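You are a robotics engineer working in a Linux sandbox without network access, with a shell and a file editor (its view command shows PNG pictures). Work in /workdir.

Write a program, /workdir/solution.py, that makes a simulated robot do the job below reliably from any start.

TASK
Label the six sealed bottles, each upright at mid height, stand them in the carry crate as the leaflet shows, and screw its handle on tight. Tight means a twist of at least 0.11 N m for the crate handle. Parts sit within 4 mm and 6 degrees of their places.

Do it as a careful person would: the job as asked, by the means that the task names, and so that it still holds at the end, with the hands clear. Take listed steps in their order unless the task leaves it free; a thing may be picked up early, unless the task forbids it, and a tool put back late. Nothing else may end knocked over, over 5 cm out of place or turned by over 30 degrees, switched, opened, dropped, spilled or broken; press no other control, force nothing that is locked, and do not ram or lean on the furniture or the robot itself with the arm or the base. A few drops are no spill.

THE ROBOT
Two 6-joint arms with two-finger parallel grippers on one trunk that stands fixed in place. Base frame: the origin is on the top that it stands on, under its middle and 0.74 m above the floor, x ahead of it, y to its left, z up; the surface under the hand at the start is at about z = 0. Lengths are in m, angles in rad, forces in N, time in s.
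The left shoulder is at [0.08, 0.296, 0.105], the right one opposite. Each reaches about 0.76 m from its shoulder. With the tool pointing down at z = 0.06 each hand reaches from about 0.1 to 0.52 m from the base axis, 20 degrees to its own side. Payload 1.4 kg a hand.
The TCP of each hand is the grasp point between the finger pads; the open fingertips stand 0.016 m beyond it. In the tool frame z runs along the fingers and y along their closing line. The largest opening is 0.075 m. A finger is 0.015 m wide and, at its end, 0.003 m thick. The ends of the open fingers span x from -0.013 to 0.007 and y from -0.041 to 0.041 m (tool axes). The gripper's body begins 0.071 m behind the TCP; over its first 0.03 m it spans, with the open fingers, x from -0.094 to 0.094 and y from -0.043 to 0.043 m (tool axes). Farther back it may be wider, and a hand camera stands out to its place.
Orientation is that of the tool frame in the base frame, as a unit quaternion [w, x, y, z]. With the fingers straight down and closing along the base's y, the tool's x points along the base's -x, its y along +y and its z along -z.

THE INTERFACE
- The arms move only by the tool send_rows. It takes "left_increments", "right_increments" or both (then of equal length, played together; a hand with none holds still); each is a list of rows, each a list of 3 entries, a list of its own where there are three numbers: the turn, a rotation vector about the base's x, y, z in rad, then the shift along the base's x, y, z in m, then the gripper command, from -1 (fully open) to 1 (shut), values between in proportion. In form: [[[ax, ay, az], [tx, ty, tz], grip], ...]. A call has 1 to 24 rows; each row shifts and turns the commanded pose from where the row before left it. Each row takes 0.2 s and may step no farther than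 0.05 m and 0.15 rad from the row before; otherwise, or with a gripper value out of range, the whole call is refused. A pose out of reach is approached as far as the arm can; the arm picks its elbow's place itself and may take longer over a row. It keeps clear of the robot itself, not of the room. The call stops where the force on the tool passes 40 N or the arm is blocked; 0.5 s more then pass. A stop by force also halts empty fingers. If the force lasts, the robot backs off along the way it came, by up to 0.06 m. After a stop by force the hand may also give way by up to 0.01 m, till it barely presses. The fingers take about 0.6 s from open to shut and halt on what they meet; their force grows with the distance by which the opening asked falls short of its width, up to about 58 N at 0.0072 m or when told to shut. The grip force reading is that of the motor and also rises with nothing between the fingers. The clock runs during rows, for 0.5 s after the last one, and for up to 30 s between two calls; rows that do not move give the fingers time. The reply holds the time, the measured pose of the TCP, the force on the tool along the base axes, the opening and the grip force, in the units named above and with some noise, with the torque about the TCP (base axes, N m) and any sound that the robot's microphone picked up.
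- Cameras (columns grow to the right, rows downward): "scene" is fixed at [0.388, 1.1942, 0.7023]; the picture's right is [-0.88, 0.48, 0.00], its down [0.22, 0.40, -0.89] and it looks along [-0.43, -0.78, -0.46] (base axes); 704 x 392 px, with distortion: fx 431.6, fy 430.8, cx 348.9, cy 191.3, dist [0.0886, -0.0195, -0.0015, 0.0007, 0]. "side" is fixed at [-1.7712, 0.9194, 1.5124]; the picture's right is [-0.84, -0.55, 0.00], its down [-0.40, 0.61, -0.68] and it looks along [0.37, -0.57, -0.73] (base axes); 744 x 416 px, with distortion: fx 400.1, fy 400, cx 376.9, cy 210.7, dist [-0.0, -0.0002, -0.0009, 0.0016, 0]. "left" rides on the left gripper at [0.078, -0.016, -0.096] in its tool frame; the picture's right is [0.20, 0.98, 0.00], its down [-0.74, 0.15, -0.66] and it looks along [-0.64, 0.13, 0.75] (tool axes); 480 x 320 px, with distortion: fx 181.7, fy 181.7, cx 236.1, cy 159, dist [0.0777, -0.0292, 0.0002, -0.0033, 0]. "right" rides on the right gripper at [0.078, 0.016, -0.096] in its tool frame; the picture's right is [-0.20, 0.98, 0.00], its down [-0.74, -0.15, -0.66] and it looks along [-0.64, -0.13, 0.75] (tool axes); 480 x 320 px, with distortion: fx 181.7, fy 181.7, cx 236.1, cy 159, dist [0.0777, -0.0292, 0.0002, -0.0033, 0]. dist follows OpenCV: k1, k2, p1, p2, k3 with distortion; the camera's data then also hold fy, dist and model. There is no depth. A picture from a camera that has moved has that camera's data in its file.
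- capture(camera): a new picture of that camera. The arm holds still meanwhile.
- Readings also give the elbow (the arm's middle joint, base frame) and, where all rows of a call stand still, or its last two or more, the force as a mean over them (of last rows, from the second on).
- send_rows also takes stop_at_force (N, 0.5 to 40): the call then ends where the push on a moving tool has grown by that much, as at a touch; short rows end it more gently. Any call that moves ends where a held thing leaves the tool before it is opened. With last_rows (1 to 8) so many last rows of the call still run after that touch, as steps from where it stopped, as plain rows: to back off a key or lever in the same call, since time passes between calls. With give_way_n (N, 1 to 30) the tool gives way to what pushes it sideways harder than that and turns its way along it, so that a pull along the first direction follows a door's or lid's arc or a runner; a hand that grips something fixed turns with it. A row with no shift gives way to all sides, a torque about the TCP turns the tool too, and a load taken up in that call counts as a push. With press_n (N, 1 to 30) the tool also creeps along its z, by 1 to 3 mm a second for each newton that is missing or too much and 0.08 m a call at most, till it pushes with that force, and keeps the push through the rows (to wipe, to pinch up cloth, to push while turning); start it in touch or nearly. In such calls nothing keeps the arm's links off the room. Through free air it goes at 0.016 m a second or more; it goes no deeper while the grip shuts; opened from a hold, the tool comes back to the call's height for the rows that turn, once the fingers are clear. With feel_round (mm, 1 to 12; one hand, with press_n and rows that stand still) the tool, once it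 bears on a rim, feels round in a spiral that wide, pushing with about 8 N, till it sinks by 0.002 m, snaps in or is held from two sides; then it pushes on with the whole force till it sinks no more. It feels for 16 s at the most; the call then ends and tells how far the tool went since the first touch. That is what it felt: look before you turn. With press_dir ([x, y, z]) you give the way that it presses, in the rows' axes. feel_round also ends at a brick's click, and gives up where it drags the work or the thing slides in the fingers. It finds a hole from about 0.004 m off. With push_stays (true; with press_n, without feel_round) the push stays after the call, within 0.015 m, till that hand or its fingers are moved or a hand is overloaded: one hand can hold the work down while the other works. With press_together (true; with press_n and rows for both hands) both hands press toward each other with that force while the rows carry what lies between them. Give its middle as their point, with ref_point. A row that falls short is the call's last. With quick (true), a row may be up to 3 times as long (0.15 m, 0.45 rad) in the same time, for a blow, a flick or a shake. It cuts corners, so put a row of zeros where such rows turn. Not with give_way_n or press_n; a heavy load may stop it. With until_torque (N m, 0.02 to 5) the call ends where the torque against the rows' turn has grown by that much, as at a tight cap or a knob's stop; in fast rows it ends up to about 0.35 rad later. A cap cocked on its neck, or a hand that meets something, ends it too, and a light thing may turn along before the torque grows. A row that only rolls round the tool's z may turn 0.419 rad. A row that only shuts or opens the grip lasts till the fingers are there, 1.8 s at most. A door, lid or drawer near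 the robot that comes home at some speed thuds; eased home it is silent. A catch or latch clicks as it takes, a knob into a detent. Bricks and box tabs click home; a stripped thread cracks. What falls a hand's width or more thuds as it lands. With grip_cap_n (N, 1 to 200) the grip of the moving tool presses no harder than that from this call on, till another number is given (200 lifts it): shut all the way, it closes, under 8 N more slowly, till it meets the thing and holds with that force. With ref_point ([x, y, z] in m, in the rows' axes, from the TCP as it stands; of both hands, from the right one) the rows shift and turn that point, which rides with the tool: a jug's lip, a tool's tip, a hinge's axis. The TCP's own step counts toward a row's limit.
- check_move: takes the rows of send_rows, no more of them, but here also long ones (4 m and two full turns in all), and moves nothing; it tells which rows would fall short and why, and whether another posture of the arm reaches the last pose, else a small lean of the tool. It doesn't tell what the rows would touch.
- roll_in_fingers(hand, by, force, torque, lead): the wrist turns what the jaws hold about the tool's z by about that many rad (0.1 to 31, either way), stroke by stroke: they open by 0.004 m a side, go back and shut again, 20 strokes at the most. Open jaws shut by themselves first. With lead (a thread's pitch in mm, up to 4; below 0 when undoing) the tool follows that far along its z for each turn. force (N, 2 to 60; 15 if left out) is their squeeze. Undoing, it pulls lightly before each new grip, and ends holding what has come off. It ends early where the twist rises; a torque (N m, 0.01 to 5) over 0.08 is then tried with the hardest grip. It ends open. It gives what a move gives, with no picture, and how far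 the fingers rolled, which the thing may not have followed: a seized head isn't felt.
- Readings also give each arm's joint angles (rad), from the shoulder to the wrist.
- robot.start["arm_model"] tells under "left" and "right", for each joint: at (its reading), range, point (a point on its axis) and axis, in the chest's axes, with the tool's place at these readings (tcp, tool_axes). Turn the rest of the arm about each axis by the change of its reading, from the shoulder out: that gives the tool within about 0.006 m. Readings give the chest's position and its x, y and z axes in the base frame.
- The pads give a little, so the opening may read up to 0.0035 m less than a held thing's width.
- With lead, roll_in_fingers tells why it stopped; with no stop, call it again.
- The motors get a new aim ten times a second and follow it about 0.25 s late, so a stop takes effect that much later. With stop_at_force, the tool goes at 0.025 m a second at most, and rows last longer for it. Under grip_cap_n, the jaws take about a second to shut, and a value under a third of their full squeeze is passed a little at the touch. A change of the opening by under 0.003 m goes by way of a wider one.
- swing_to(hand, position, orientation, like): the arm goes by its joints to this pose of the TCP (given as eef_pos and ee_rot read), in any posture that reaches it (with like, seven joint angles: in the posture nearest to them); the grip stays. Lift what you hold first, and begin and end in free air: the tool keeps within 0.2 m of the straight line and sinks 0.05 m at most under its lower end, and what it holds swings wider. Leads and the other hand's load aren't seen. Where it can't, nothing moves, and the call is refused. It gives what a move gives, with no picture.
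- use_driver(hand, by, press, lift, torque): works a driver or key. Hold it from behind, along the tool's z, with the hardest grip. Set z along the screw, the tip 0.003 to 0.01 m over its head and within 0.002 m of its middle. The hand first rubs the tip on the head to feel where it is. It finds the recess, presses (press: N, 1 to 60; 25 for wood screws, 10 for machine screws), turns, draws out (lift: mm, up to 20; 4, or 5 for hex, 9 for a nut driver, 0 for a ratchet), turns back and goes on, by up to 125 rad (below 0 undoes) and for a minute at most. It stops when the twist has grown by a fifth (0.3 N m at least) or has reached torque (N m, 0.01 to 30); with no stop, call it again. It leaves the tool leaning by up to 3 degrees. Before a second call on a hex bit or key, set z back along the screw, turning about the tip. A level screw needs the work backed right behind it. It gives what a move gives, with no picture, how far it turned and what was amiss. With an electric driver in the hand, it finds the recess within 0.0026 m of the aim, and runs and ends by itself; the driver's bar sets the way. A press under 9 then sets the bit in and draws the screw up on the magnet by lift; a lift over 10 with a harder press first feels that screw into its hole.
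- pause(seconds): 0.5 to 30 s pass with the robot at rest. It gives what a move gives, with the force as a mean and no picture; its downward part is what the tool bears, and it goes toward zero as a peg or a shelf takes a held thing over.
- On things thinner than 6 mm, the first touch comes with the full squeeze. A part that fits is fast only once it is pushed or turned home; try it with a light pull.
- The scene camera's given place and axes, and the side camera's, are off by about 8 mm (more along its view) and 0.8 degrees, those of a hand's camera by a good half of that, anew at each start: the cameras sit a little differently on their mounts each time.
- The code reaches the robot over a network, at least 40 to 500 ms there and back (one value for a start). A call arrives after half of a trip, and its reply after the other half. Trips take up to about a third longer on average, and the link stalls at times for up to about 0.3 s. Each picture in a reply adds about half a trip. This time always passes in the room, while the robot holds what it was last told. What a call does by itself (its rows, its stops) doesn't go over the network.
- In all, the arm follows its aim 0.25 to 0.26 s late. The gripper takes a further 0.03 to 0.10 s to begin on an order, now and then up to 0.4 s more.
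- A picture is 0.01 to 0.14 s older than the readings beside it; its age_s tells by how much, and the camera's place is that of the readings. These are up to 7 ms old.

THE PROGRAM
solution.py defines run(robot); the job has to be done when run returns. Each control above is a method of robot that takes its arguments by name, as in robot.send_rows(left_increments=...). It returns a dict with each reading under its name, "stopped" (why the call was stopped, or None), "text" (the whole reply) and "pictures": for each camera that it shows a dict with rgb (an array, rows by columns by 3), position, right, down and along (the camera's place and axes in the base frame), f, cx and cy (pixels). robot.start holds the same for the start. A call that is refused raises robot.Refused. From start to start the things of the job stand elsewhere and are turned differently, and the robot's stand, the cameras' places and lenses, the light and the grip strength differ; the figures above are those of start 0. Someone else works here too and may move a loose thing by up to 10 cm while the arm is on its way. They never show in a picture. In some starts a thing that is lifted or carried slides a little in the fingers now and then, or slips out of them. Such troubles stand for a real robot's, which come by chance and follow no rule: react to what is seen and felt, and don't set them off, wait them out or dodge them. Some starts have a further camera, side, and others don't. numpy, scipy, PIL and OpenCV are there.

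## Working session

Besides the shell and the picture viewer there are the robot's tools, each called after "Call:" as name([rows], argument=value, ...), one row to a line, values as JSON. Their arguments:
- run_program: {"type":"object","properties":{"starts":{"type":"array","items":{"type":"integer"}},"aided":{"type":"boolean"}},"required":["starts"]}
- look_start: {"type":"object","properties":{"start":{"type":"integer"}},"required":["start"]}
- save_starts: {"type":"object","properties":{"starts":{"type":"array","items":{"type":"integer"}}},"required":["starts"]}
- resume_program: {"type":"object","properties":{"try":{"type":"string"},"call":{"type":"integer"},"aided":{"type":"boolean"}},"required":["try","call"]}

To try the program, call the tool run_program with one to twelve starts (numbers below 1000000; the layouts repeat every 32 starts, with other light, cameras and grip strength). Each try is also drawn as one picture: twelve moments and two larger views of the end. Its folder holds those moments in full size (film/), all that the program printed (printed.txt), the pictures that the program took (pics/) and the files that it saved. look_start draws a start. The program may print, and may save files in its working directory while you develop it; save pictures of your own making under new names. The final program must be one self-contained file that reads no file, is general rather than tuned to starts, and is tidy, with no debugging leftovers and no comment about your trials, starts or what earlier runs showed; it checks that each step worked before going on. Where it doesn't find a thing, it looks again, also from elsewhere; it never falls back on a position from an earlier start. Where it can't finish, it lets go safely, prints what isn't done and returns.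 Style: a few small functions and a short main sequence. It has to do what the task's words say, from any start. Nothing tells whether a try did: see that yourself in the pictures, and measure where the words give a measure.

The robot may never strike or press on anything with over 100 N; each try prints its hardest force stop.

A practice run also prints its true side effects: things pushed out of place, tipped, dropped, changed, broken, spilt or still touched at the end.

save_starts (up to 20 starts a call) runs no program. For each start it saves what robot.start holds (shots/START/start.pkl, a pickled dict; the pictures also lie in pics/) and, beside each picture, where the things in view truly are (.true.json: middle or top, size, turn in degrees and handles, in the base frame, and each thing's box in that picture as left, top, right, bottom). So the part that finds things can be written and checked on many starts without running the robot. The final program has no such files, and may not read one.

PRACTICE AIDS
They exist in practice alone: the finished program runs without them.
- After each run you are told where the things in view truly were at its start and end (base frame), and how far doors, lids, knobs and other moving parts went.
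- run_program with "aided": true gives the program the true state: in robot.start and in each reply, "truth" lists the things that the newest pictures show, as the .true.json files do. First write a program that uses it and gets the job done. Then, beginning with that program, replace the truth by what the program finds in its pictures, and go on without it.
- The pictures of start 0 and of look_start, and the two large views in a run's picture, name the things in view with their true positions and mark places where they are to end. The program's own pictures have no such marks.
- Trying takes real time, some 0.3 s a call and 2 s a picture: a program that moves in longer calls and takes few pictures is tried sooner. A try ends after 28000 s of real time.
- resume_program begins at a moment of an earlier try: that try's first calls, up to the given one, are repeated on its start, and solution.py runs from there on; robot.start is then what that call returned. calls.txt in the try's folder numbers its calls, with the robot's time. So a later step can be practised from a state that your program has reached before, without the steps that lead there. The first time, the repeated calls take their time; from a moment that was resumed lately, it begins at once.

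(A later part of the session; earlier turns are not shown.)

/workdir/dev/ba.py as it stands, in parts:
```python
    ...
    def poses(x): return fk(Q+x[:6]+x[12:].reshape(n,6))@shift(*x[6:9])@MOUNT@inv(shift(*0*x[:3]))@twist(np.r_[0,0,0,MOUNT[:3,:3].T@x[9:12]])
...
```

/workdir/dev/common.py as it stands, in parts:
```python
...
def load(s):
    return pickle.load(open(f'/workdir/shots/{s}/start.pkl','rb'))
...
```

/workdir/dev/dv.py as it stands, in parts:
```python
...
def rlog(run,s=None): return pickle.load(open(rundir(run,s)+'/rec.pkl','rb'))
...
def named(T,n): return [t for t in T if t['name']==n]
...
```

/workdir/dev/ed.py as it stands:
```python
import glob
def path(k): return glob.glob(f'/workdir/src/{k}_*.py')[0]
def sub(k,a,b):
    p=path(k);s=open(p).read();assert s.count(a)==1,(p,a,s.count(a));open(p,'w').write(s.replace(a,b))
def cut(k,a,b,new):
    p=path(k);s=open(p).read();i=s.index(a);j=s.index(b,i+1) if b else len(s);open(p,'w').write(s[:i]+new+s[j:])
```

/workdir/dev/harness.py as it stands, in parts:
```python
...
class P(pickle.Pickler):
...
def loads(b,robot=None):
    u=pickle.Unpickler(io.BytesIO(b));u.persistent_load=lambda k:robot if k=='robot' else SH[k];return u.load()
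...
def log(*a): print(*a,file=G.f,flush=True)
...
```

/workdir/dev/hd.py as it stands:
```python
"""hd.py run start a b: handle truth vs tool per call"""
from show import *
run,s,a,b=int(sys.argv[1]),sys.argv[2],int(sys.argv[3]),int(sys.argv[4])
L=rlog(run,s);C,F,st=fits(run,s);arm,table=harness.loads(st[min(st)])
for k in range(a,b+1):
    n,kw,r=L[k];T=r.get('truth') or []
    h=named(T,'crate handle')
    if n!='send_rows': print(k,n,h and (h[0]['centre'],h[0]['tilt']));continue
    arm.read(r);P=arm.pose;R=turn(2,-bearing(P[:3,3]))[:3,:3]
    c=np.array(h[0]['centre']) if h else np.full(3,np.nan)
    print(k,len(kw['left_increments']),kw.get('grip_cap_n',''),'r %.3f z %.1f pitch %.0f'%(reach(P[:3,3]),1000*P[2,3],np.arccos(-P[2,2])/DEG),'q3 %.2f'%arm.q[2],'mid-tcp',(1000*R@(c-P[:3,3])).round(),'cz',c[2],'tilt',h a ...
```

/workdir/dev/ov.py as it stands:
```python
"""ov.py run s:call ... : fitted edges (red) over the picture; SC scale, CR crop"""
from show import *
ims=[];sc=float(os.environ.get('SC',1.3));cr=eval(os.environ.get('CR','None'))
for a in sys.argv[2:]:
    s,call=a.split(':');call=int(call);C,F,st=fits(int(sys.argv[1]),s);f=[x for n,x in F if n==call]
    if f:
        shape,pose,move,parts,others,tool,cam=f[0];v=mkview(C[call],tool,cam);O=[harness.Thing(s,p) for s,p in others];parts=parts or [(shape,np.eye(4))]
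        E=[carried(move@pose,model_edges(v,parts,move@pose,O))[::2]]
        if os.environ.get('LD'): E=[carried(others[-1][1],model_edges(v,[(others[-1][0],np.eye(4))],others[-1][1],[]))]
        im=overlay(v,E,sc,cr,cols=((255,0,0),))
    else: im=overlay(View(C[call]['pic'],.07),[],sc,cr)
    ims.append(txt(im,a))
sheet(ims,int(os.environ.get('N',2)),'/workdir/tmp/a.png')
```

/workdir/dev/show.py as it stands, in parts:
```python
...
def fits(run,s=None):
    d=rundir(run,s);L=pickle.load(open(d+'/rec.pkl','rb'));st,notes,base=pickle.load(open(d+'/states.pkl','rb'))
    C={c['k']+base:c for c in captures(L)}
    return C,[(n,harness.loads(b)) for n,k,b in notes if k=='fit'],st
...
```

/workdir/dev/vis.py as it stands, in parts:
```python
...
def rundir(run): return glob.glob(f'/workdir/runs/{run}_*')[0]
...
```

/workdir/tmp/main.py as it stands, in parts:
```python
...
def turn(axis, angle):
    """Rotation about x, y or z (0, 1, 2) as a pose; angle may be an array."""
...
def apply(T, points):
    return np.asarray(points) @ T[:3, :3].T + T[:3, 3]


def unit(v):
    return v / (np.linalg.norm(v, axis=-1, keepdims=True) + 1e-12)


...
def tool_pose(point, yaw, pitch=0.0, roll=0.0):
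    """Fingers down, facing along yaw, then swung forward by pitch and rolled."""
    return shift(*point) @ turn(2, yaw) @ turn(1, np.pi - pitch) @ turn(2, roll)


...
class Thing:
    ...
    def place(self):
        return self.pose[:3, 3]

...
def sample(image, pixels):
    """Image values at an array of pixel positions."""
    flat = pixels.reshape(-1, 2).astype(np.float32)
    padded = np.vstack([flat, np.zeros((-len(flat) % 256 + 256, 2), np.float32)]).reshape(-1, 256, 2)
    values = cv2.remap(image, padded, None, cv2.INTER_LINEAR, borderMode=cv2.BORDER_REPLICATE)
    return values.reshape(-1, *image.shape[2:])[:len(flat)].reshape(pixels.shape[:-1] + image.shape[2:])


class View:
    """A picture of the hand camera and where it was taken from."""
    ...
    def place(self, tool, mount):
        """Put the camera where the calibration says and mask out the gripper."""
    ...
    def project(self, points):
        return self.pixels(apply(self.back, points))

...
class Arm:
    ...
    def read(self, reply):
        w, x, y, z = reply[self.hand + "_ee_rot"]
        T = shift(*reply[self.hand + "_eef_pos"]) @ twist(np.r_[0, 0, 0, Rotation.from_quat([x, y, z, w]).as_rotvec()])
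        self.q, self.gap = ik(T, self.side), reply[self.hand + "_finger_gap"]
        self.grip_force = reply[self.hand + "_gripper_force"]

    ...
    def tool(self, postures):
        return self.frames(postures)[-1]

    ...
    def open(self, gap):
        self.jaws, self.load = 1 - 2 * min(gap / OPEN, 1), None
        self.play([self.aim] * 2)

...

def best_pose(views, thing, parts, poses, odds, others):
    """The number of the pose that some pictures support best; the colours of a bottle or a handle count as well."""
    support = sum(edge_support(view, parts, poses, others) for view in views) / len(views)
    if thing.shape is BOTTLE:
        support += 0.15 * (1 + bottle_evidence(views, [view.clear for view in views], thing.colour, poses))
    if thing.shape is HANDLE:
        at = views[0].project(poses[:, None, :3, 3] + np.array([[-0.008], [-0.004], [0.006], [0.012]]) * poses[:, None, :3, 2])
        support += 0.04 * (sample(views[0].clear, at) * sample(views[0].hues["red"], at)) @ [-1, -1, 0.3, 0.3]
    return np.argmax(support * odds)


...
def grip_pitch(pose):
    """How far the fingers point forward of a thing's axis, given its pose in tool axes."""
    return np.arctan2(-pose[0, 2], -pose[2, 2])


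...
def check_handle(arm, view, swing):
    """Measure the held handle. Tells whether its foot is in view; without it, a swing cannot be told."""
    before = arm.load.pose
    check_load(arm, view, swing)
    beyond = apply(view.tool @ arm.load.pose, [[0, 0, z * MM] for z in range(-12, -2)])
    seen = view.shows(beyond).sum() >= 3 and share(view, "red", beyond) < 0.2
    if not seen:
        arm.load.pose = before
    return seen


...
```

Call:
run_program(starts=[500000,500009,500023,500005,500006,500049], aided=true)

```text
start 500000: the program ran to its end; ended at 212 s after 119 calls; force stops 0; side effects: none; picture: runs/042_start500000/film.png
truly, at the start (base frame, m): carry crate middle [0.377, 0.058, 0.031], turned -92.0 degrees; sealed bottle middle [0.188, 0.19, 0.079], turned -57.0 degrees; sticky label middle [0.18, -0.088, 0.042], turned -173.0 degrees; sealed bottle middle [0.275, 0.202, 0.079], turned 50.0 degrees; sticky label middle [0.186, -0.143, 0.042], turned -173.0 degrees; sealed bottle middle [0.456, 0.264, 0.079], turned 102.0 degrees; sticky label middle [0.193, -0.198, 0.042], turned -173.0 degrees; sealed bottle middle [0.009, 0.148, 0.079], turned 95.0 degrees; sticky label middle [0.245, -0.081, 0.042], turned -173.0 degrees; sealed bottle middle [0.284, 0.363, 0.079], turned 7.0 degrees; sticky label middle [0.252, -0.135, 0.042], turned -173.0 degrees; sealed bottle middle [0.46, 0.366, 0.079], turned 98.0 degrees; sticky label middle [0.258, -0.19, 0.042], turned -173.0 degrees; crate handle middle [0.394, -0.15, 0.088], turned -59.0 degrees; funnel lid middle [0.386, -0.363, 0.013], turned -90.0 degrees; funnel lid middle [0.298, -0.363, 0.013], turned -90.0 degrees
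truly, at the end (base frame, m): carry crate middle [0.377, 0.058, 0.031], turned -92.0 degrees; sealed bottle middle [0.188, 0.19, 0.079], turned -57.0 degrees; sticky label middle [0.18, -0.088, 0.042], turned -173.0 degrees; sealed bottle middle [0.275, 0.202, 0.079], turned 50.0 degrees; sticky label middle [0.186, -0.143, 0.042], turned -173.0 degrees; sealed bottle middle [0.456, 0.264, 0.079], turned 102.0 degrees; sticky label middle [0.193, -0.198, 0.042], turned -173.0 degrees; sealed bottle middle [0.009, 0.148, 0.079], turned 95.0 degrees; sticky label middle [0.245, -0.081, 0.042], turned -173.0 degrees; sealed bottle middle [0.284, 0.363, 0.079], turned 7.0 degrees; sticky label middle [0.252, -0.135, 0.042], turned -173.0 degrees; sealed bottle middle [0.46, 0.366, 0.079], turned 98.0 degrees; sticky label middle [0.258, -0.19, 0.042], turned -173.0 degrees; crate handle middle [0.377, 0.058, 0.13], turned -37.0 degrees; leaflet middle [0.567, -0.031, 0.133], turned -93.0 degrees; filling funnel middle [0.21, -0.453, 0.041], turned -90.0 degrees
ZeroDivisionError('division by zero') call 117 run:2111>attempt:2085>work:2095>handle_step:2039><lambda>:123

start 500009: the program ran to its end; ended at 171 s after 90 calls; force stops 0; side effects: six handle is still touched; picture: runs/042_start500009/film.png
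truly, at the start (base frame, m): carry crate middle [0.425, 0.171, 0.031], turned -86.0 degrees; sealed bottle middle [0.173, 0.32, 0.079], turned -65.0 degrees; sticky label middle [0.294, 0.026, 0.042], turned 172.0 degrees; sealed bottle middle [0.309, 0.338, 0.079], turned 174.0 degrees; sticky label middle [0.287, -0.029, 0.042], turned 172.0 degrees; sealed bottle middle [0.434, 0.342, 0.079], turned -106.0 degrees; sticky label middle [0.279, -0.083, 0.042], turned 172.0 degrees; sealed bottle middle [0.255, 0.528, 0.079], turned -175.0 degrees; sticky label middle [0.36, 0.016, 0.042], turned 172.0 degrees; sealed bottle middle [0.358, 0.51, 0.079], turned 177.0 degrees; sticky label middle [0.352, -0.038, 0.042], turned 172.0 degrees; sealed bottle middle [0.494, 0.505, 0.079], turned -62.0 degrees; sticky label middle [0.344, -0.093, 0.042], turned 172.0 degrees; crate handle middle [0.459, 0.0, 0.088], turned -103.0 degrees; filling funnel middle [0.436, -0.303, 0.041], turned -90.0 degrees; filling funnel middle [0.348, -0.303, 0.041], turned -90.0 degrees
truly, at the end (base frame, m): carry crate middle [0.425, 0.171, 0.031], turned -86.0 degrees; sealed bottle middle [0.173, 0.32, 0.079], turned -65.0 degrees; sticky label middle [0.294, 0.026, 0.042], turned 172.0 degrees; sealed bottle middle [0.309, 0.338, 0.079], turned 174.0 degrees; sticky label middle [0.287, -0.029, 0.042], turned 172.0 degrees; sealed bottle middle [0.434, 0.342, 0.079], turned -106.0 degrees; sticky label middle [0.279, -0.083, 0.042], turned 172.0 degrees; sealed bottle middle [0.255, 0.528, 0.079], turned -175.0 degrees; sticky label middle [0.36, 0.016, 0.042], turned 172.0 degrees; sealed bottle middle [0.358, 0.51, 0.079], turned 177.0 degrees; sticky label middle [0.352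, -0.038, 0.042], turned 172.0 degrees; sealed bottle middle [0.494, 0.505, 0.079], turned -62.0 degrees; sticky label middle [0.344, -0.093, 0.042], turned 172.0 degrees; crate handle middle [0.183, 0.543, 0.108], turned -26.0 degrees; filling funnel middle [0.26, -0.303, 0.041], turned -90.0 degrees; spacer middle [0.223, -0.375, 0.025], turned -90.0 degrees
88 setback: the stud is out of reach
Enough('setbacks') call 88 run:2113>attempt:2085>b_letgo:74

start 500023: the program ran to its end; ended at 167 s after 90 calls; force stops 0; side effects: six handle is still touched; picture: runs/042_start500023/film.png
truly, at the start (base frame, m): carry crate middle [0.345, -0.018, 0.031], turned 179.0 degrees; sealed bottle middle [0.089, 0.111, 0.079], turned 18.0 degrees; sticky label middle [0.232, -0.139, 0.042], turned -175.0 degrees; sealed bottle middle [0.183, 0.194, 0.079], turned 40.0 degrees; sticky label middle [0.237, -0.194, 0.042], turned -175.0 degrees; sealed bottle middle [0.368, 0.169, 0.079], turned 37.0 degrees; sticky label middle [0.242, -0.249, 0.042], turned -175.0 degrees; sealed bottle middle [0.27, 0.2, 0.079], turned -9.0 degrees; sticky label middle [0.298, -0.133, 0.042], turned -175.0 degrees; sealed bottle middle [0.281, 0.354, 0.079], turned 133.0 degrees; sticky label middle [0.303, -0.188, 0.042], turned -175.0 degrees; sealed bottle middle [0.409, 0.251, 0.079], turned 179.0 degrees; sticky label middle [0.308, -0.243, 0.042], turned -175.0 degrees; crate handle middle [0.398, -0.169, 0.088], turned -98.0 degrees; funnel lid middle [0.386, -0.363, 0.013], turned -90.0 degrees; funnel lid middle [0.298, -0.363, 0.013], turned -90.0 degrees
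truly, at the end (base frame, m): carry crate middle [0.345, -0.018, 0.031], turned 179.0 degrees; sealed bottle middle [0.089, 0.111, 0.079], turned 18.0 degrees; sticky label middle [0.232, -0.139, 0.042], turned -175.0 degrees; sealed bottle middle [0.183, 0.194, 0.079], turned 40.0 degrees; sticky label middle [0.237, -0.194, 0.042], turned -175.0 degrees; sealed bottle middle [0.368, 0.169, 0.079], turned 37.0 degrees; sticky label middle [0.242, -0.249, 0.042], turned -175.0 degrees; sealed bottle middle [0.27, 0.2, 0.079], turned -9.0 degrees; sticky label middle [0.298, -0.133, 0.042], turned -175.0 degrees; sealed bottle middle [0.281, 0.354, 0.079], turned 133.0 degrees; sticky label middle [0.303, -0.188, 0.042], turned -175.0 degrees; sealed bottle middle [0.418, 0.245, 0.079], turned 170.0 degrees; sticky label middle [0.308, -0.243, 0.042], turned -175.0 degrees; crate handle middle [0.351, 0.275, 0.11], turned -5.0 degrees; filling funnel middle [0.21, -0.453, 0.041], turned -90.0 degrees; filling funnel middle [0.298, -0.453, 0.041], turned -90.0 degrees
88 setback: the stud is out of reach
Enough('setbacks') call 88 run:2113>attempt:2085>b_letgo:74

start 500005: the program ran to its end; ended at 367 s after 173 calls; force stops 0; side effects: six handle is still touched; picture: runs/042_start500005/film.png
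truly, at the start (base frame, m): carry crate middle [0.392, 0.184, 0.031], turned -97.0 degrees; sealed bottle middle [0.171, 0.399, 0.079], turned -31.0 degrees; sticky label middle [0.239, 0.034, 0.042], turned 175.0 degrees; sealed bottle middle [0.315, 0.332, 0.079], turned 63.0 degrees; sticky label middle [0.234, -0.021, 0.042], turned 175.0 degrees; sealed bottle middle [0.438, 0.339, 0.079], turned -102.0 degrees; sticky label middle [0.228, -0.075, 0.042], turned 175.0 degrees; sealed bottle middle [0.297, 0.565, 0.079], turned -133.0 degrees; sticky label middle [0.305, 0.028, 0.042], turned 175.0 degrees; sealed bottle middle [0.276, 0.415, 0.079], turned 144.0 degrees; sticky label middle [0.299, -0.027, 0.042], turned 175.0 degrees; sealed bottle middle [0.434, 0.436, 0.079], turned 147.0 degrees; sticky label middle [0.294, -0.082, 0.042], turned 175.0 degrees; crate handle middle [0.426, -0.033, 0.088], turned -64.0 degrees; filling funnel middle [0.436, -0.303, 0.041], turned -90.0 degrees; filling funnel middle [0.348, -0.303, 0.041], turned -90.0 degrees
truly, at the end (base frame, m): carry crate middle [0.393, 0.184, 0.031], turned -97.0 degrees; sealed bottle middle [0.171, 0.399, 0.079], turned -31.0 degrees; sticky label middle [0.239, 0.034, 0.042], turned 175.0 degrees; sealed bottle middle [0.315, 0.332, 0.079], turned 63.0 degrees; sticky label middle [0.234, -0.021, 0.042], turned 175.0 degrees; sealed bottle middle [0.438, 0.339, 0.079], turned -102.0 degrees; sticky label middle [0.228, -0.075, 0.042], turned 175.0 degrees; sealed bottle middle [0.297, 0.565, 0.079], turned -133.0 degrees; sticky label middle [0.305, 0.028, 0.042], turned 175.0 degrees; sealed bottle middle [0.276, 0.415, 0.079], turned 144.0 degrees; sticky label middle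 [0.299, -0.027, 0.042], turned 175.0 degrees; sealed bottle middle [0.434, 0.436, 0.079], turned 147.0 degrees; sticky label middle [0.294, -0.082, 0.042], turned 175.0 degrees; crate handle middle [0.386, 0.181, 0.149], turned -20.0 degrees; bottle cradle middle [0.253, 0.195, 0.018], turned -90.0 degrees; leaflet middle [0.631, 0.185, 0.133], turned -89.0 degrees
Enough('calls') call 171 run:2111>attempt:2085>work:2095>handle_step:2037>mount_handle:1978><genexpr>:1978>feel_for_stud:1968>peck:1943>sink:1933>b_play:70

start 500006: the program ran to its end; ended at 274 s after 133 calls; force stops 0; side effects: none; picture: runs/042_start500006/film.png
truly, at the start (base frame, m): carry crate middle [0.397, 0.155, 0.031], turned 111.0 degrees; sealed bottle middle [0.203, 0.345, 0.079], turned 56.0 degrees; sticky label middle [0.288, -0.006, 0.042], turned 171.0 degrees; sealed bottle middle [0.327, 0.356, 0.079], turned -3.0 degrees; sticky label middle [0.28, -0.06, 0.042], turned 171.0 degrees; sealed bottle middle [0.413, 0.369, 0.079], turned -88.0 degrees; sticky label middle [0.272, -0.115, 0.042], turned 171.0 degrees; sealed bottle middle [0.156, 0.539, 0.079], turned 141.0 degrees; sticky label middle [0.354, -0.016, 0.042], turned 171.0 degrees; sealed bottle middle [0.42, 0.446, 0.079], turned 122.0 degrees; sticky label middle [0.345, -0.07, 0.042], turned 171.0 degrees; sealed bottle middle [0.532, 0.51, 0.079], turned 40.0 degrees; sticky label middle [0.337, -0.125, 0.042], turned 171.0 degrees; crate handle middle [0.441, 0.007, 0.088], turned -90.0 degrees; filling funnel middle [0.436, -0.303, 0.041], turned -90.0 degrees; filling funnel middle [0.348, -0.303, 0.041], turned -90.0 degrees
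truly, at the end (base frame, m): carry crate middle [0.397, 0.155, 0.031], turned 111.0 degrees; sealed bottle middle [0.203, 0.345, 0.079], turned 56.0 degrees; sticky label middle [0.288, -0.006, 0.042], turned 171.0 degrees; sealed bottle middle [0.327, 0.356, 0.079], turned -3.0 degrees; sticky label middle [0.28, -0.06, 0.042], turned 171.0 degrees; sealed bottle middle [0.413, 0.369, 0.079], turned -88.0 degrees; sticky label middle [0.272, -0.115, 0.042], turned 171.0 degrees; sealed bottle middle [0.156, 0.539, 0.079], turned 141.0 degrees; sticky label middle [0.354, -0.016, 0.042], turned 171.0 degrees; sealed bottle middle [0.42, 0.446, 0.079], turned 122.0 degrees; sticky label middle [0.345, -0.07, 0.042], turned 171.0 degrees; sealed bottle middle [0.532, 0.51, 0.079], turned 40.0 degrees; sticky label middle [0.337, -0.125, 0.042], turned 171.0 degrees; crate handle middle [0.397, 0.155, 0.13], turned -112.0 degrees; bottle cradle middle [0.253, 0.195, 0.018], turned -90.0 degrees; handle stand middle [0.441, 0.006, 0.02], turned -90.0 degrees
ZeroDivisionError('division by zero') call 131 run:2111>attempt:2085>work:2095>handle_step:2039><lambda>:123

start 500049: the program ran to its end; ended at 173 s after 91 calls; force stops 0; side effects: six handle is still touched; picture: runs/042_start500049/film.png
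truly, at the start (base frame, m): carry crate middle [0.406, 0.183, 0.031], turned 71.0 degrees; sealed bottle middle [0.242, 0.361, 0.079], turned -170.0 degrees; sticky label middle [0.265, -0.013, 0.042], turned 173.0 degrees; sealed bottle middle [0.369, 0.361, 0.079], turned 21.0 degrees; sticky label middle [0.258, -0.067, 0.042], turned 173.0 degrees; sealed bottle middle [0.447, 0.437, 0.079], turned 83.0 degrees; sticky label middle [0.251, -0.122, 0.042], turned 173.0 degrees; sealed bottle middle [0.137, 0.504, 0.079], turned -93.0 degrees; sticky label middle [0.33, -0.021, 0.042], turned 173.0 degrees; sealed bottle middle [0.266, 0.501, 0.079], turned 175.0 degrees; sticky label middle [0.323, -0.076, 0.042], turned 173.0 degrees; sealed bottle middle [0.401, 0.525, 0.079], turned 115.0 degrees; sticky label middle [0.316, -0.13, 0.042], turned 173.0 degrees; crate handle middle [0.454, -0.038, 0.088], turned -107.0 degrees; filling funnel middle [0.436, -0.303, 0.041], turned -90.0 degrees; filling funnel middle [0.348, -0.303, 0.041], turned -90.0 degrees
truly, at the end (base frame, m): carry crate middle [0.406, 0.183, 0.031], turned 71.0 degrees; sealed bottle middle [0.242, 0.361, 0.079], turned -170.0 degrees; sticky label middle [0.265, -0.013, 0.042], turned 173.0 degrees; sealed bottle middle [0.369, 0.361, 0.079], turned 21.0 degrees; sticky label middle [0.258, -0.067, 0.042], turned 173.0 degrees; sealed bottle middle [0.447, 0.437, 0.079], turned 83.0 degrees; sticky label middle [0.251, -0.122, 0.042], turned 173.0 degrees; sealed bottle middle [0.137, 0.504, 0.079], turned -93.0 degrees; sticky label middle [0.33, -0.021, 0.042], turned 173.0 degrees; sealed bottle middle [0.266, 0.501, 0.079], turned 175.0 degrees; sticky label middle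 [0.323, -0.076, 0.042], turned 173.0 degrees; sealed bottle middle [0.401, 0.525, 0.079], turned 115.0 degrees; sticky label middle [0.316, -0.13, 0.042], turned 173.0 degrees; crate handle middle [0.108, 0.038, 0.117], turned -170.0 degrees; bottle cradle middle [0.253, 0.195, 0.018], turned -90.0 degrees; label rack middle [0.291, -0.071, 0.023], turned -97.0 degrees
89 setback: the stud is out of reach
Enough('setbacks') call 89 run:2113>attempt:2085>b_letgo:74
```

```bash
cd /workdir; for s in 500000 500009 500023 500005 500006 500049; do echo == $s; grep -v "views 19\|settle\|survey\|runs" runs/042_start$s/log.txt | cut -c1-130 | awk 'NR<=17'; done; export PYTHONPATH=$PYTHONPATH:dev; python dev/hd.py 42 500009 53 72
```

```text
== 500000
   offsets [ 0.   0.1  0.4  1.2  1.4 -0.4] mount [-2.4  3.4 -0.6]
[42 t40] take_handle
   48 fit handle views 2 move [-1.   2.   3.6] rot [-0.3  0.4  2.3] hits 0.42 err [ 4.7 -5.7] z 88.0 tilt 0 yaw 120.2/-59.0
   55 gap 15.3 > 15.3
[55 t82] pivot_handle
   57 sink 0.028 0.0131
   64 load [15.2  0.  -3.1] [ 0.1  5.4 -0. ] err [ 2.  -0.1] z 101.0 tilt 3 yaw 178.0/-2.0
[64 t100] pivot_handle
   66 sink 0.028 0.0057
   72 load [23.2 -0.3 -0.5] [ 0.3  8.7 -0. ] err [ 0.3 -7.4] z 93.0 tilt 6 yaw 100.0/-80.0
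[72 t117] pivot_handle
   74 sink 0.028 0.0059
   80 load [24.5 -0.1 -1.1] [ 0.1  9.3 -0. ] err [ 0.  -7.2] z 95.0 tilt 7 yaw 100.1/-80.0
[80 t129] pivot_handle
   82 sink 0.028 0.0070
   88 load [23.  -0.7 -7.6] [ 0.3  8.  -0. ] err [ 0.  -3.9] z 96.0 tilt 7 yaw 100.0/-80.0
[88 t142] mount_handle
== 500009
   offsets [-0.  -0.1  0.2  3.8  0.9  4. ] mount [-1.6  0.8 20.7]
[42 t55] take_handle
   48 fit handle views 2 move [2.  6.  4.7] rot [-0.2 -0.1 -5.3] hits 0.47 err [8.  0.5] z 88.0 tilt 0 yaw 80.9/-103.0
   55 gap 57.4 > 57.4
[55 t102] pivot_handle
   58 sink 0.028 0.0070
   64 load [ 8.2  2.6 -1.2] [-0.9  1.9  0. ] err [-1.3  0.7] z 97.0 tilt 1 yaw 153.9/-27.0
[64 t123] pivot_handle
   66 sink 0.028 0.0095
   72 load [-18.1   1.4   6.6] [-0.4 -8.7  0. ] err [-1.1  0.9] z 98.0 tilt 10 yaw 153.7/-26.0
[72 t139] pivot_handle
   74 sink 0.028 0.0149
   80 load [-50.    0.2  12.5] [  0.1 -20.8  -0. ] err [1.7 3.9] z 103.0 tilt 22 yaw 153.5/-26.0
[80 t153] pivot_handle
   82 sink 0.028 0.0247
   88 load [-49.2  -0.    9. ] [  0.  -17.9   0. ] err [-3.5 -4.7] z 108.0 tilt 34 yaw 153.5/-27.0
[88 t169] mount_handle
== 500023
   offsets [ 0.   0.   0.6  2.  -1.1 -2.3] mount [ 2.7 -0.6  5.4]
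[42 t51] take_handle
   48 fit handle views 2 move [-3.4  0.1  7.4] rot [-0.   0.3 -1.7] hits 0.48 err [-1.9 -5.7] z 88.0 tilt 0 yaw 86.5/-98.0
   55 gap 15.2 > 15.1
[55 t99] pivot_handle
   57 sink 0.028 0.0116
   64 load [14.8  0.   0.1] [ 0.1  5.5 -0. ] err [4.2 0.7] z 97.0 tilt 2 yaw 174.8/-5.0
[64 t122] pivot_handle
   66 sink 0.028 0.0106
   72 load [-7.5  0.2  9. ] [-0.  -3.9 -0. ] err [4.2 0.8] z 97.0 tilt 7 yaw 174.9/-5.0
[72 t137] pivot_handle
   74 sink 0.028 0.0147
   80 load [-35.7  -0.   15.1] [ -0. -16.   0.] err [ 4.3 -0.1] z 100.0 tilt 18 yaw 174.9/-5.0
[80 t151] pivot_handle
   82 sink 0.028 0.0229
   88 load [-62.8  -0.8  23.7] [  0.2 -21.9  -0. ] err [ 6.8 -1.6] z 109.0 tilt 35 yaw 174.7/-5.0
[88 t166] mount_handle
== 500005
   offsets [-0.   0.1 -0.5 -1.  -0.5  1.5] mount [-8.8  7.7  6.6]
[42 t46] take_handle
   48 fit handle views 2 move [-3.1  1.8  2.9] rot [-0.2  0.3 -2.3] hits 0.50 err [-2.2 -2.5] z 88.0 tilt 0 yaw 116.9/-64.0
   53 gap 15.3 > 15.3
[53 t83] pivot_handle
   55 sink 0.028 0.0091
   61 load [14.5  0.1 -3.8] [-0.   4.6  0. ] err [-2.3 -0.7] z 100.0 tilt 6 yaw 108.6/-71.0
[61 t100] pivot_handle
   63 sink 0.028 0.0096
   69 load [12.1 -0.1 -3. ] [0.  3.4 0. ] err [-2.9  0.1] z 101.0 tilt 5 yaw 108.8/-71.0
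[69 t114] pivot_handle
   71 sink 0.028 0.0106
   77 load [-1.5 -0.   2.6] [ 0.1 -1.4  0. ] err [-2.5 -1.3] z 101.0 tilt 2 yaw 108.7/-71.0
[77 t127] pivot_handle
   79 sink 0.028 0.0127
   85 load [-23.1  -0.    7.8] [ 0.  -9.3  0. ] err [-1.8 -2.3] z 102.0 tilt 10 yaw 108.7/-71.0
[85 t140] mount_handle
== 500006
   offsets [ 0.   0.2 -1.1 -3.2 -0.5  2.6] mount [-4.9 -0.6 12.6]
[42 t52] take_handle
   48 fit handle views 2 move [ 4.2  7.3 -2.6] rot [-0.4 -0.   1.1] hits 0.56 err [ 7.2 -1. ] z 88.0 tilt 0 yaw 90.5/-90.0
   55 gap 56.7 > 56.9
[55 t97] pivot_handle
   57 sink 0.028 0.0116
   63 load [15.1 -0.  -8.4] [ 0.1  5.8 -0. ] err [-1.4 -6.6] z 107.0 tilt 4 yaw 10.0/-169.0
[63 t115] pivot_handle
   65 sink 0.028 0.0121
   71 load [ 7.9 -0.3 -6.1] [ 0.2  2.1 -0. ] err [-2.  -5.3] z 108.0 tilt 1 yaw 10.0/-169.0
[71 t130] pivot_handle
   73 sink 0.028 0.0128
   79 load [-4.7 -0.2 -0. ] [ 0.2 -2.6 -0. ] err [-0.1 -7.1] z 108.0 tilt 4 yaw 9.9/-169.0
[79 t143] pivot_handle
   81 sink 0.028 0.0150
   87 load [-19.2  -0.2   4.3] [ 0.2 -8.7 -0. ] err [-0.6 -7.8] z 110.0 tilt 10 yaw 10.0/-169.0
[87 t157] mount_handle
== 500049
   offsets [-0.   0.4  0.  -0.6  0.6  3.6] mount [ 6.1 -0.4 -2.1]
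[42 t55] take_handle
   48 fit handle views 2 move [5.4 4.  0.8] rot [-0.3  0.1 -0.9] hits 0.57 err [6.7 1.3] z 88.0 tilt 0 yaw 75.0/-107.0
   55 gap 56.9 > 56.9
[55 t102] pivot_handle
   57 sink 0.028 0.0072
   64 load [ 2.9 -0.2  3.4] [ 0.2  0.8 -0. ] err [-0.2 -5.9] z 96.0 tilt 2 yaw 9.8/-170.0
[64 t123] pivot_handle
   66 sink 0.028 0.0098
   72 load [-28.1   0.1  13.8] [  0.1 -11.4  -0. ] err [ 0.1 -8.3] z 98.0 tilt 13 yaw 9.7/-170.0
[72 t138] pivot_handle
   74 sink 0.028 0.0177
   80 load [-58.7  -0.3  12.4] [  0.1 -20.8   0. ] err [-0.4 -2.9] z 106.0 tilt 33 yaw 9.7/-170.0
[80 t153] pivot_handle
   82 sink 0.028 0.0146
   89 load [-62.9  -0.4   7.8] [  0.1 -21.8   0. ] err [-0.3 -7.6] z 117.0 tilt 38 yaw 9.7/-170.0
[89 t171] mount_handle
53 1 60 r 0.500 z 163.6 pitch 38 q3 1.16 mid-tcp [ -1.  -3. -76.] cz 0.088 tilt 0 F [-2. -0.  0.] gap 57.4 59.9 None
54 3  r 0.500 z 163.7 pitch 38 q3 1.16 mid-tcp [ -1.  -3. -76.] cz 0.088 tilt 0 F [-2.  0. -1.] gap 57.4 59.6 None
55 14  r 0.500 z 206.9 pitch 39 q3 0.97 mid-tcp [  2.  -2. -76.] cz 0.131 tilt 2 F [-1.  0. -1.] gap 57.4 59.7 None
56 24  r 0.274 z 294.6 pitch 39 q3 1.47 mid-tcp [  4.   1. -76.] cz 0.219 tilt 2 F [1. 1. 3.] gap 57.4 60.5 None
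57 4  r 0.232 z 172.2 pitch 36 q3 2.13 mid-tcp [  0.   0. -75.] cz 0.097 tilt 1 F [2. 1. 2.] gap 57.4 59.7 None
58 11  r 0.242 z 152.0 pitch 41 q3 2.27 mid-tcp [  3.  -1. -74.] cz 0.078 tilt 1 F [-2.  1. 10.] gap 57.2 59.4 None
59 3  r 0.242 z 152.3 pitch 41 q3 2.27 mid-tcp [  3.  -1. -74.] cz 0.078 tilt 1 F [-3. -0.  4.] gap 57.2 59.4 None
60 1 4 r 0.242 z 152.3 pitch 41 q3 2.27 mid-tcp [  3.  -1. -74.] cz 0.078 tilt 1 F [-1.  1.  3.] gap 58.1 7.6 None
61 23  r 0.234 z 155.8 pitch 20 q3 1.98 mid-tcp [  1.  -0. -75.] cz 0.081 tilt 1 F [-1. -0. -3.] gap 57.9 6.3 None
62 1 60 r 0.234 z 156.1 pitch 20 q3 1.97 mid-tcp [ -0.   0. -74.] cz 0.082 tilt 1 F [-1. -0. -2.] gap 56.9 55.4 None
63 3  r 0.234 z 171.9 pitch 20 q3 1.91 mid-tcp [  1.  -0. -75.] cz 0.097 tilt 1 F [-2. -1. -2.] gap 56.9 54.8 None
64 capture ([0.167, 0.509, 0.097], 1)
65 2  r 0.232 z 172.9 pitch 29 q3 2.03 mid-tcp [ 11.   0. -74.] cz 0.099 tilt 8 F [1. 0. 2.] gap 56.9 55.8 None
66 11  r 0.241 z 149.5 pitch 33 q3 2.17 mid-tcp [ 16.  -0. -72.] cz 0.078 tilt 12 F [-1. -0.  8.] gap 56.9 55.9 None
67 2  r 0.241 z 149.8 pitch 33 q3 2.17 mid-tcp [ 16.  -0. -72.] cz 0.078 tilt 12 F [-2.  0.  4.] gap 56.9 55.1 None
68 1 4 r 0.241 z 149.9 pitch 33 q3 2.17 mid-tcp [ 16.   0. -72.] cz 0.078 tilt 12 F [-1.  1.  4.] gap 57.8 7.6 None
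69 17  r 0.234 z 152.7 pitch 20 q3 1.99 mid-tcp [ 13.  -0. -73.] cz 0.08 tilt 10 F [-0. -0. -1.] gap 57.8 6.6 None
70 1 60 r 0.234 z 152.9 pitch 20 q3 1.99 mid-tcp [ 13.  -0. -73.] cz 0.08 tilt 10 F [-2. -1. -1.] gap 57.2 55.2 None
71 4  r 0.234 z 171.4 pitch 20 q3 1.91 mid-tcp [ 13.  -1. -73.] cz 0.098 tilt 10 F [-1.  0. -3.] gap 57.2 55.1 None
72 capture ([0.172, 0.521, 0.098], 10)
```

```bash
cd /workdir; export PYTHONPATH=$PYTHONPATH:dev; N=3 SC=1 python dev/ov.py 42 500000:64 500009:64 500023:64 500005:61 500006:63 500049:64 500009:72 500023:72 500005:77
```

```text
(no output)
```

View /workdir/tmp/a.png

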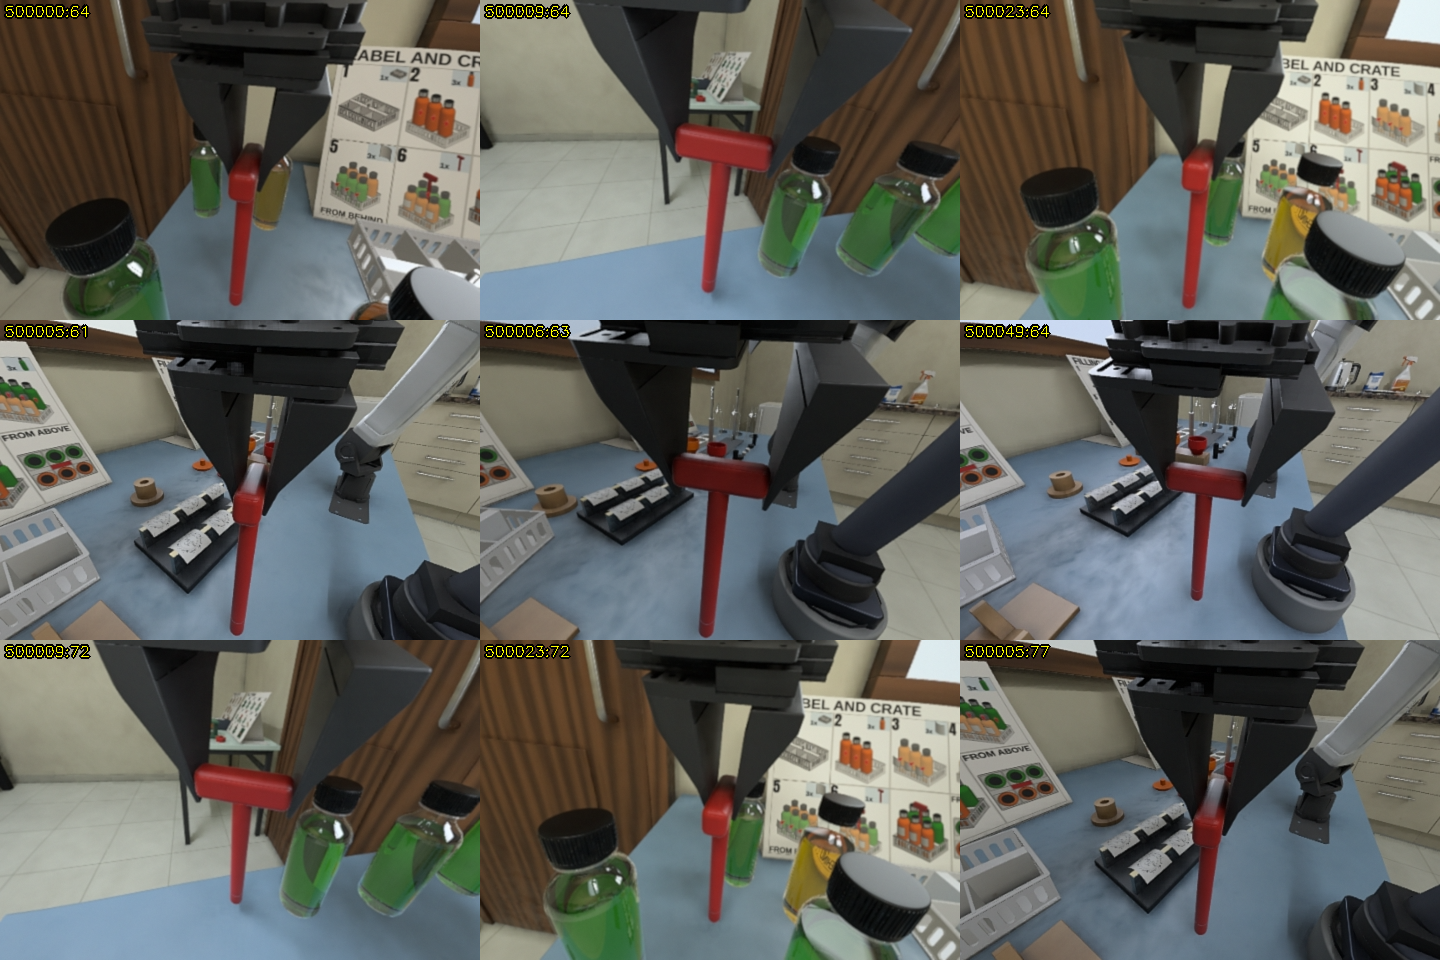

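```bash
cd /workdir/dev; cat > /tmp/e1.py <<'E'
from ed import *
cut('f','''    if thing.shape is HANDLE:
        at =''','''    return np.argmax(support * odds)''','''    if thing.shape is HANDLE:
        at = views[0].project(past_foot(views[0], poses, (0, 4, 9, 12)))
        support += 0.04 * (sample(views[0].clear, at) * sample(views[0].hues["red"], at)) @ [0.3, 0.3, -1, -1]
''')
sub('f','''def best_pose(''','''def past_foot(view, poses, steps):
    """For poses of the handle, points some mm from its foot, on the side where its shaft ends in a picture."""
    feet, axes = poses[..., None, :3, 3], poses[..., None, :3, 2]
    return feet + MM * np.array(steps)[:, None] * unit(np.cross(axes, np.cross(view.eye - feet, axes)))


def best_pose(''')
sub('j','''apply(view.tool @ arm.load.pose, [[0, 0, z * MM] for z in range(-12, -2)])''','''past_foot(view, view.tool @ arm.load.pose, np.arange(8.5, 13, 0.5))''')
E
PYTHONPATH=. python /tmp/e1.py; cd ..; cat > /tmp/t1.py <<'E'
from show import *
import re
for run,s in [(42,s) for s in ('500000','500009','500023','500005','500006','500049')]+[(41,s) for s in ('500000','500023','500005','500009')]:
    C,F,st=fits(run,s);arm,table=harness.loads(st[min(st)]);L=rlog(run,s);out=[]
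    for k in map(int,re.findall(r'(\d+) load',open(rundir(run,s)+'/log.txt').read())[:4]):
        v=View(C[k]['pic'],C[k]['gap'],arm.gain);v.place(arm.tool(v.q),arm.mount)
        h=named(L[k][2]['truth'],'crate handle')[0];P=v.tool;p=np.arccos(-P[2,2])/DEG
        ends=C[k]['gap']>.04
        arm.load=Plan(thing=table.handle,shape=HANDLE,pose=inv(tool_pose([-.005,0,BAR],0,21*DEG))@turn(2,ends*np.pi/2))
        ok=check_handle(arm,v,21)
        out.append('%d: %s %.0f (true %.0f+-%d) bar %s'%(k,'Y' if ok else 'n',grip_pitch(arm.load.pose)/DEG,p,h['tilt'],(1000*apply(arm.load.pose,[0,0,BAR])).round()[::2]))
    print(run,s,' | '.join(out))
E
PYTHONPATH=$PYTHONPATH:dev python /tmp/t1.py
```

```text
42 500000 64: Y 25 (true 20+-3) bar [-4.  4.] | 72: n 21 (true 21+-6) bar [-5.  2.] | 80: n 21 (true 21+-7) bar [-5.  2.] | 88: n 21 (true 21+-7) bar [-5.  2.]
42 500009 64: Y 21 (true 20+-1) bar [1. 0.] | 72: Y 11 (true 20+-10) bar [-3.  3.] | 80: Y -0 (true 20+-22) bar [-5.  7.] | 88: Y 2 (true 20+-34) bar [-11.   2.]
42 500023 64: Y 27 (true 24+-2) bar [-0.  6.] | 72: Y 19 (true 24+-7) bar [-4.  8.] | 80: Y 8 (true 24+-18) bar [-3.  7.] | 88: Y -1 (true 24+-35) bar [-13.   8.]
42 500005 61: n 21 (true 21+-6) bar [-5.  2.] | 69: Y 24 (true 21+-5) bar [-3.  4.] | 77: Y 18 (true 20+-2) bar [-3.  3.] | 85: Y 11 (true 20+-10) bar [-6.  3.]
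42 500006 63: n 21 (true 23+-4) bar [-5.  2.] | 71: Y 24 (true 23+-1) bar [-2. -2.] | 79: Y 19 (true 22+-4) bar [-4. -1.] | 87: Y 13 (true 23+-10) bar [-2. -1.]
42 500049 64: Y 19 (true 20+-2) bar [-2.  4.] | 72: Y 8 (true 20+-13) bar [-3.  4.] | 80: Y -0 (true 20+-33) bar [-9.  2.] | 89: Y 0 (true 21+-38) bar [-9.  2.]
41 500000 58: n 21 (true 24+-13) bar [-5.  2.] | 66: n 21 (true 24+-6) bar [-5.  2.] | 68: n 21 (true 29+-1) bar [-5.  2.] | 156: n 21 (true 29+-6) bar [-5.  2.]
41 500023 60: n 21 (true 24+-16) bar [-5.  2.] | 68: Y 4 (true 25+-32) bar [-5. 11.] | 76: Y 5 (true 24+-33) bar [-5.  8.]
41 500005 60: n 21 (true 25+-8) bar [-5.  2.] | 68: n 21 (true 25+-2) bar [-5.  2.] | 76: Y 19 (true 25+-6) bar [-0.  5.] | 78: Y 19 (true 37+-19) bar [0. 5.]
41 500009 59: n 21 (true 24+-14) bar [-5.  2.] | 67: n 21 (true 24+-5) bar [-5.  2.] | 69: n 21 (true 28+-1) bar [-5.  2.] | 158: n 21 (true 29+-10) bar [-5.  2.]
```

```bash
cd /workdir; for f in runs/03[2-9]_*/log.txt runs/040*/log.txt; do grep -H -B3 "STOP" $f | grep -v "settle\|share\|fit " | cut -c1-200 | grep -A0 -B1 "STOP"; done 2>/dev/null | sed 's/runs\///; s/\/log.txt//' | head -70; ls runs | tr '\n' ' ' | tail -c 1200
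```

```text
034_start34-[277 t550] take_label
034_start34:   278 STOP stopped in row 8 (left hand): the held thing left the tool; the commanded pose is now the measured one clock: 553.7
036_start200006:   189 STOP stopped in row 1 (left hand): the force on the tool passed its limit at 40 N (the readings are from after the stop); the commanded pose is now the measured one
037_start100010-[607 t1354] let_go
037_start100010:   608 STOP out of reach clock: 1355.8
037_start100011-   532 PRINT [-10.  10.  40.] [-1.4  1.1 -0.9] [ 6.1 -0.7  4.5 -3.2 -0.7 -7.6]
037_start100011:   533 STOP stopped in row 21 (left hand): the torque grew by the amount asked; the commanded pose is now the measured one clock: 1355.2
037_start200002-   460 PRINT [-210.  -30.  200.] [-2.6  0.4 -0.2] [ 13.   -0.8   6.4 -20.7   7.  -34. ]
037_start200002:   461 STOP stopped in row 8 (left hand): the torque grew by the amount asked; the commanded pose is now the measured one clock: 1199.7
--
037_start200002:   690 STOP stopped in row 4 (left hand): the held thing left the tool; the commanded pose is now the measured one clock: 1640.2
038_start300008-   126 load [-0.7  0.  -0.4] [-0.  -0.3 -0. ] err [ 0.2 -2.1] z 116.0 tilt 1 yaw 178.7/180.0
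038_start300008:   128 STOP stopped in row 8 (left hand): the held thing left the tool; the commanded pose is now the measured one 
038_start400003:   892 STOP stopped in row 12 (left hand): the torque grew by the amount asked; the commanded pose is now the measured one 
--
038_start400003:   900 STOP stopped in row 22 (left hand): the torque grew by the amount asked; the commanded pose is now the measured one 
038_start400012-[221 t463] lay_in_cradle r 0.31 az 38
038_start400012:   222 STOP stopped in row 13 (left hand): the held thing left the tool; the commanded pose is now the measured one 
--
038_start400012:   864 STOP stopped in row 14 (left hand): the torque grew by the amount asked; the commanded pose is now the measured one 
--
038_start400012:   872 STOP stopped in row 20 (left hand): the torque grew by the amount asked; the commanded pose is now the measured one 
038_start400023-[595 t1234] put_in_crate
038_start400023:   596 STOP stopped in row 19 (left hand): the held thing left the tool; the commanded pose is now the measured one 
 024_start0 025_start0 025_start11 026_start0 027_start0 028_start32 028_start34 028_start35 028_start36 028_start37 028_start38 028_start39 028_start40 028_start41 028_start42 028_start43 029_start45 029_start46 029_start47 029_start48 029_start49 029_start50 029_start51 029_start52 029_start53 029_start54 029_start55 030_start56 030_start57 030_start58 030_start59 030_start60 030_start61 030_start62 030_start63 030_start70 030_start72 030_start76 031_start0 031_start34 031_start36 031_start37 031_start40 031_start42 031_start46 031_start51 031_start55 031_start62 031_start63 031_start72 032_start34 033_start34 034_start34 035_start34 036_start100002 036_start100003 036_start100007 036_start200004 036_start200005 036_start200006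 037_start100009 037_start100010 037_start100011 037_start200002 037_start200003 037_start200007 038_start300000 038_start300008 038_start400003 038_start400012 038_start400023 038_start400031 039_start15 040_start500000 040_start500009 040_start500023 040_start600002 040_start600021 041_start500000 041_start500005 041_start500006 041_start500009 041_start500023 042_start500000 042_start500005 042_start500006 042_start500009 042_start500023 042_start500049 
```

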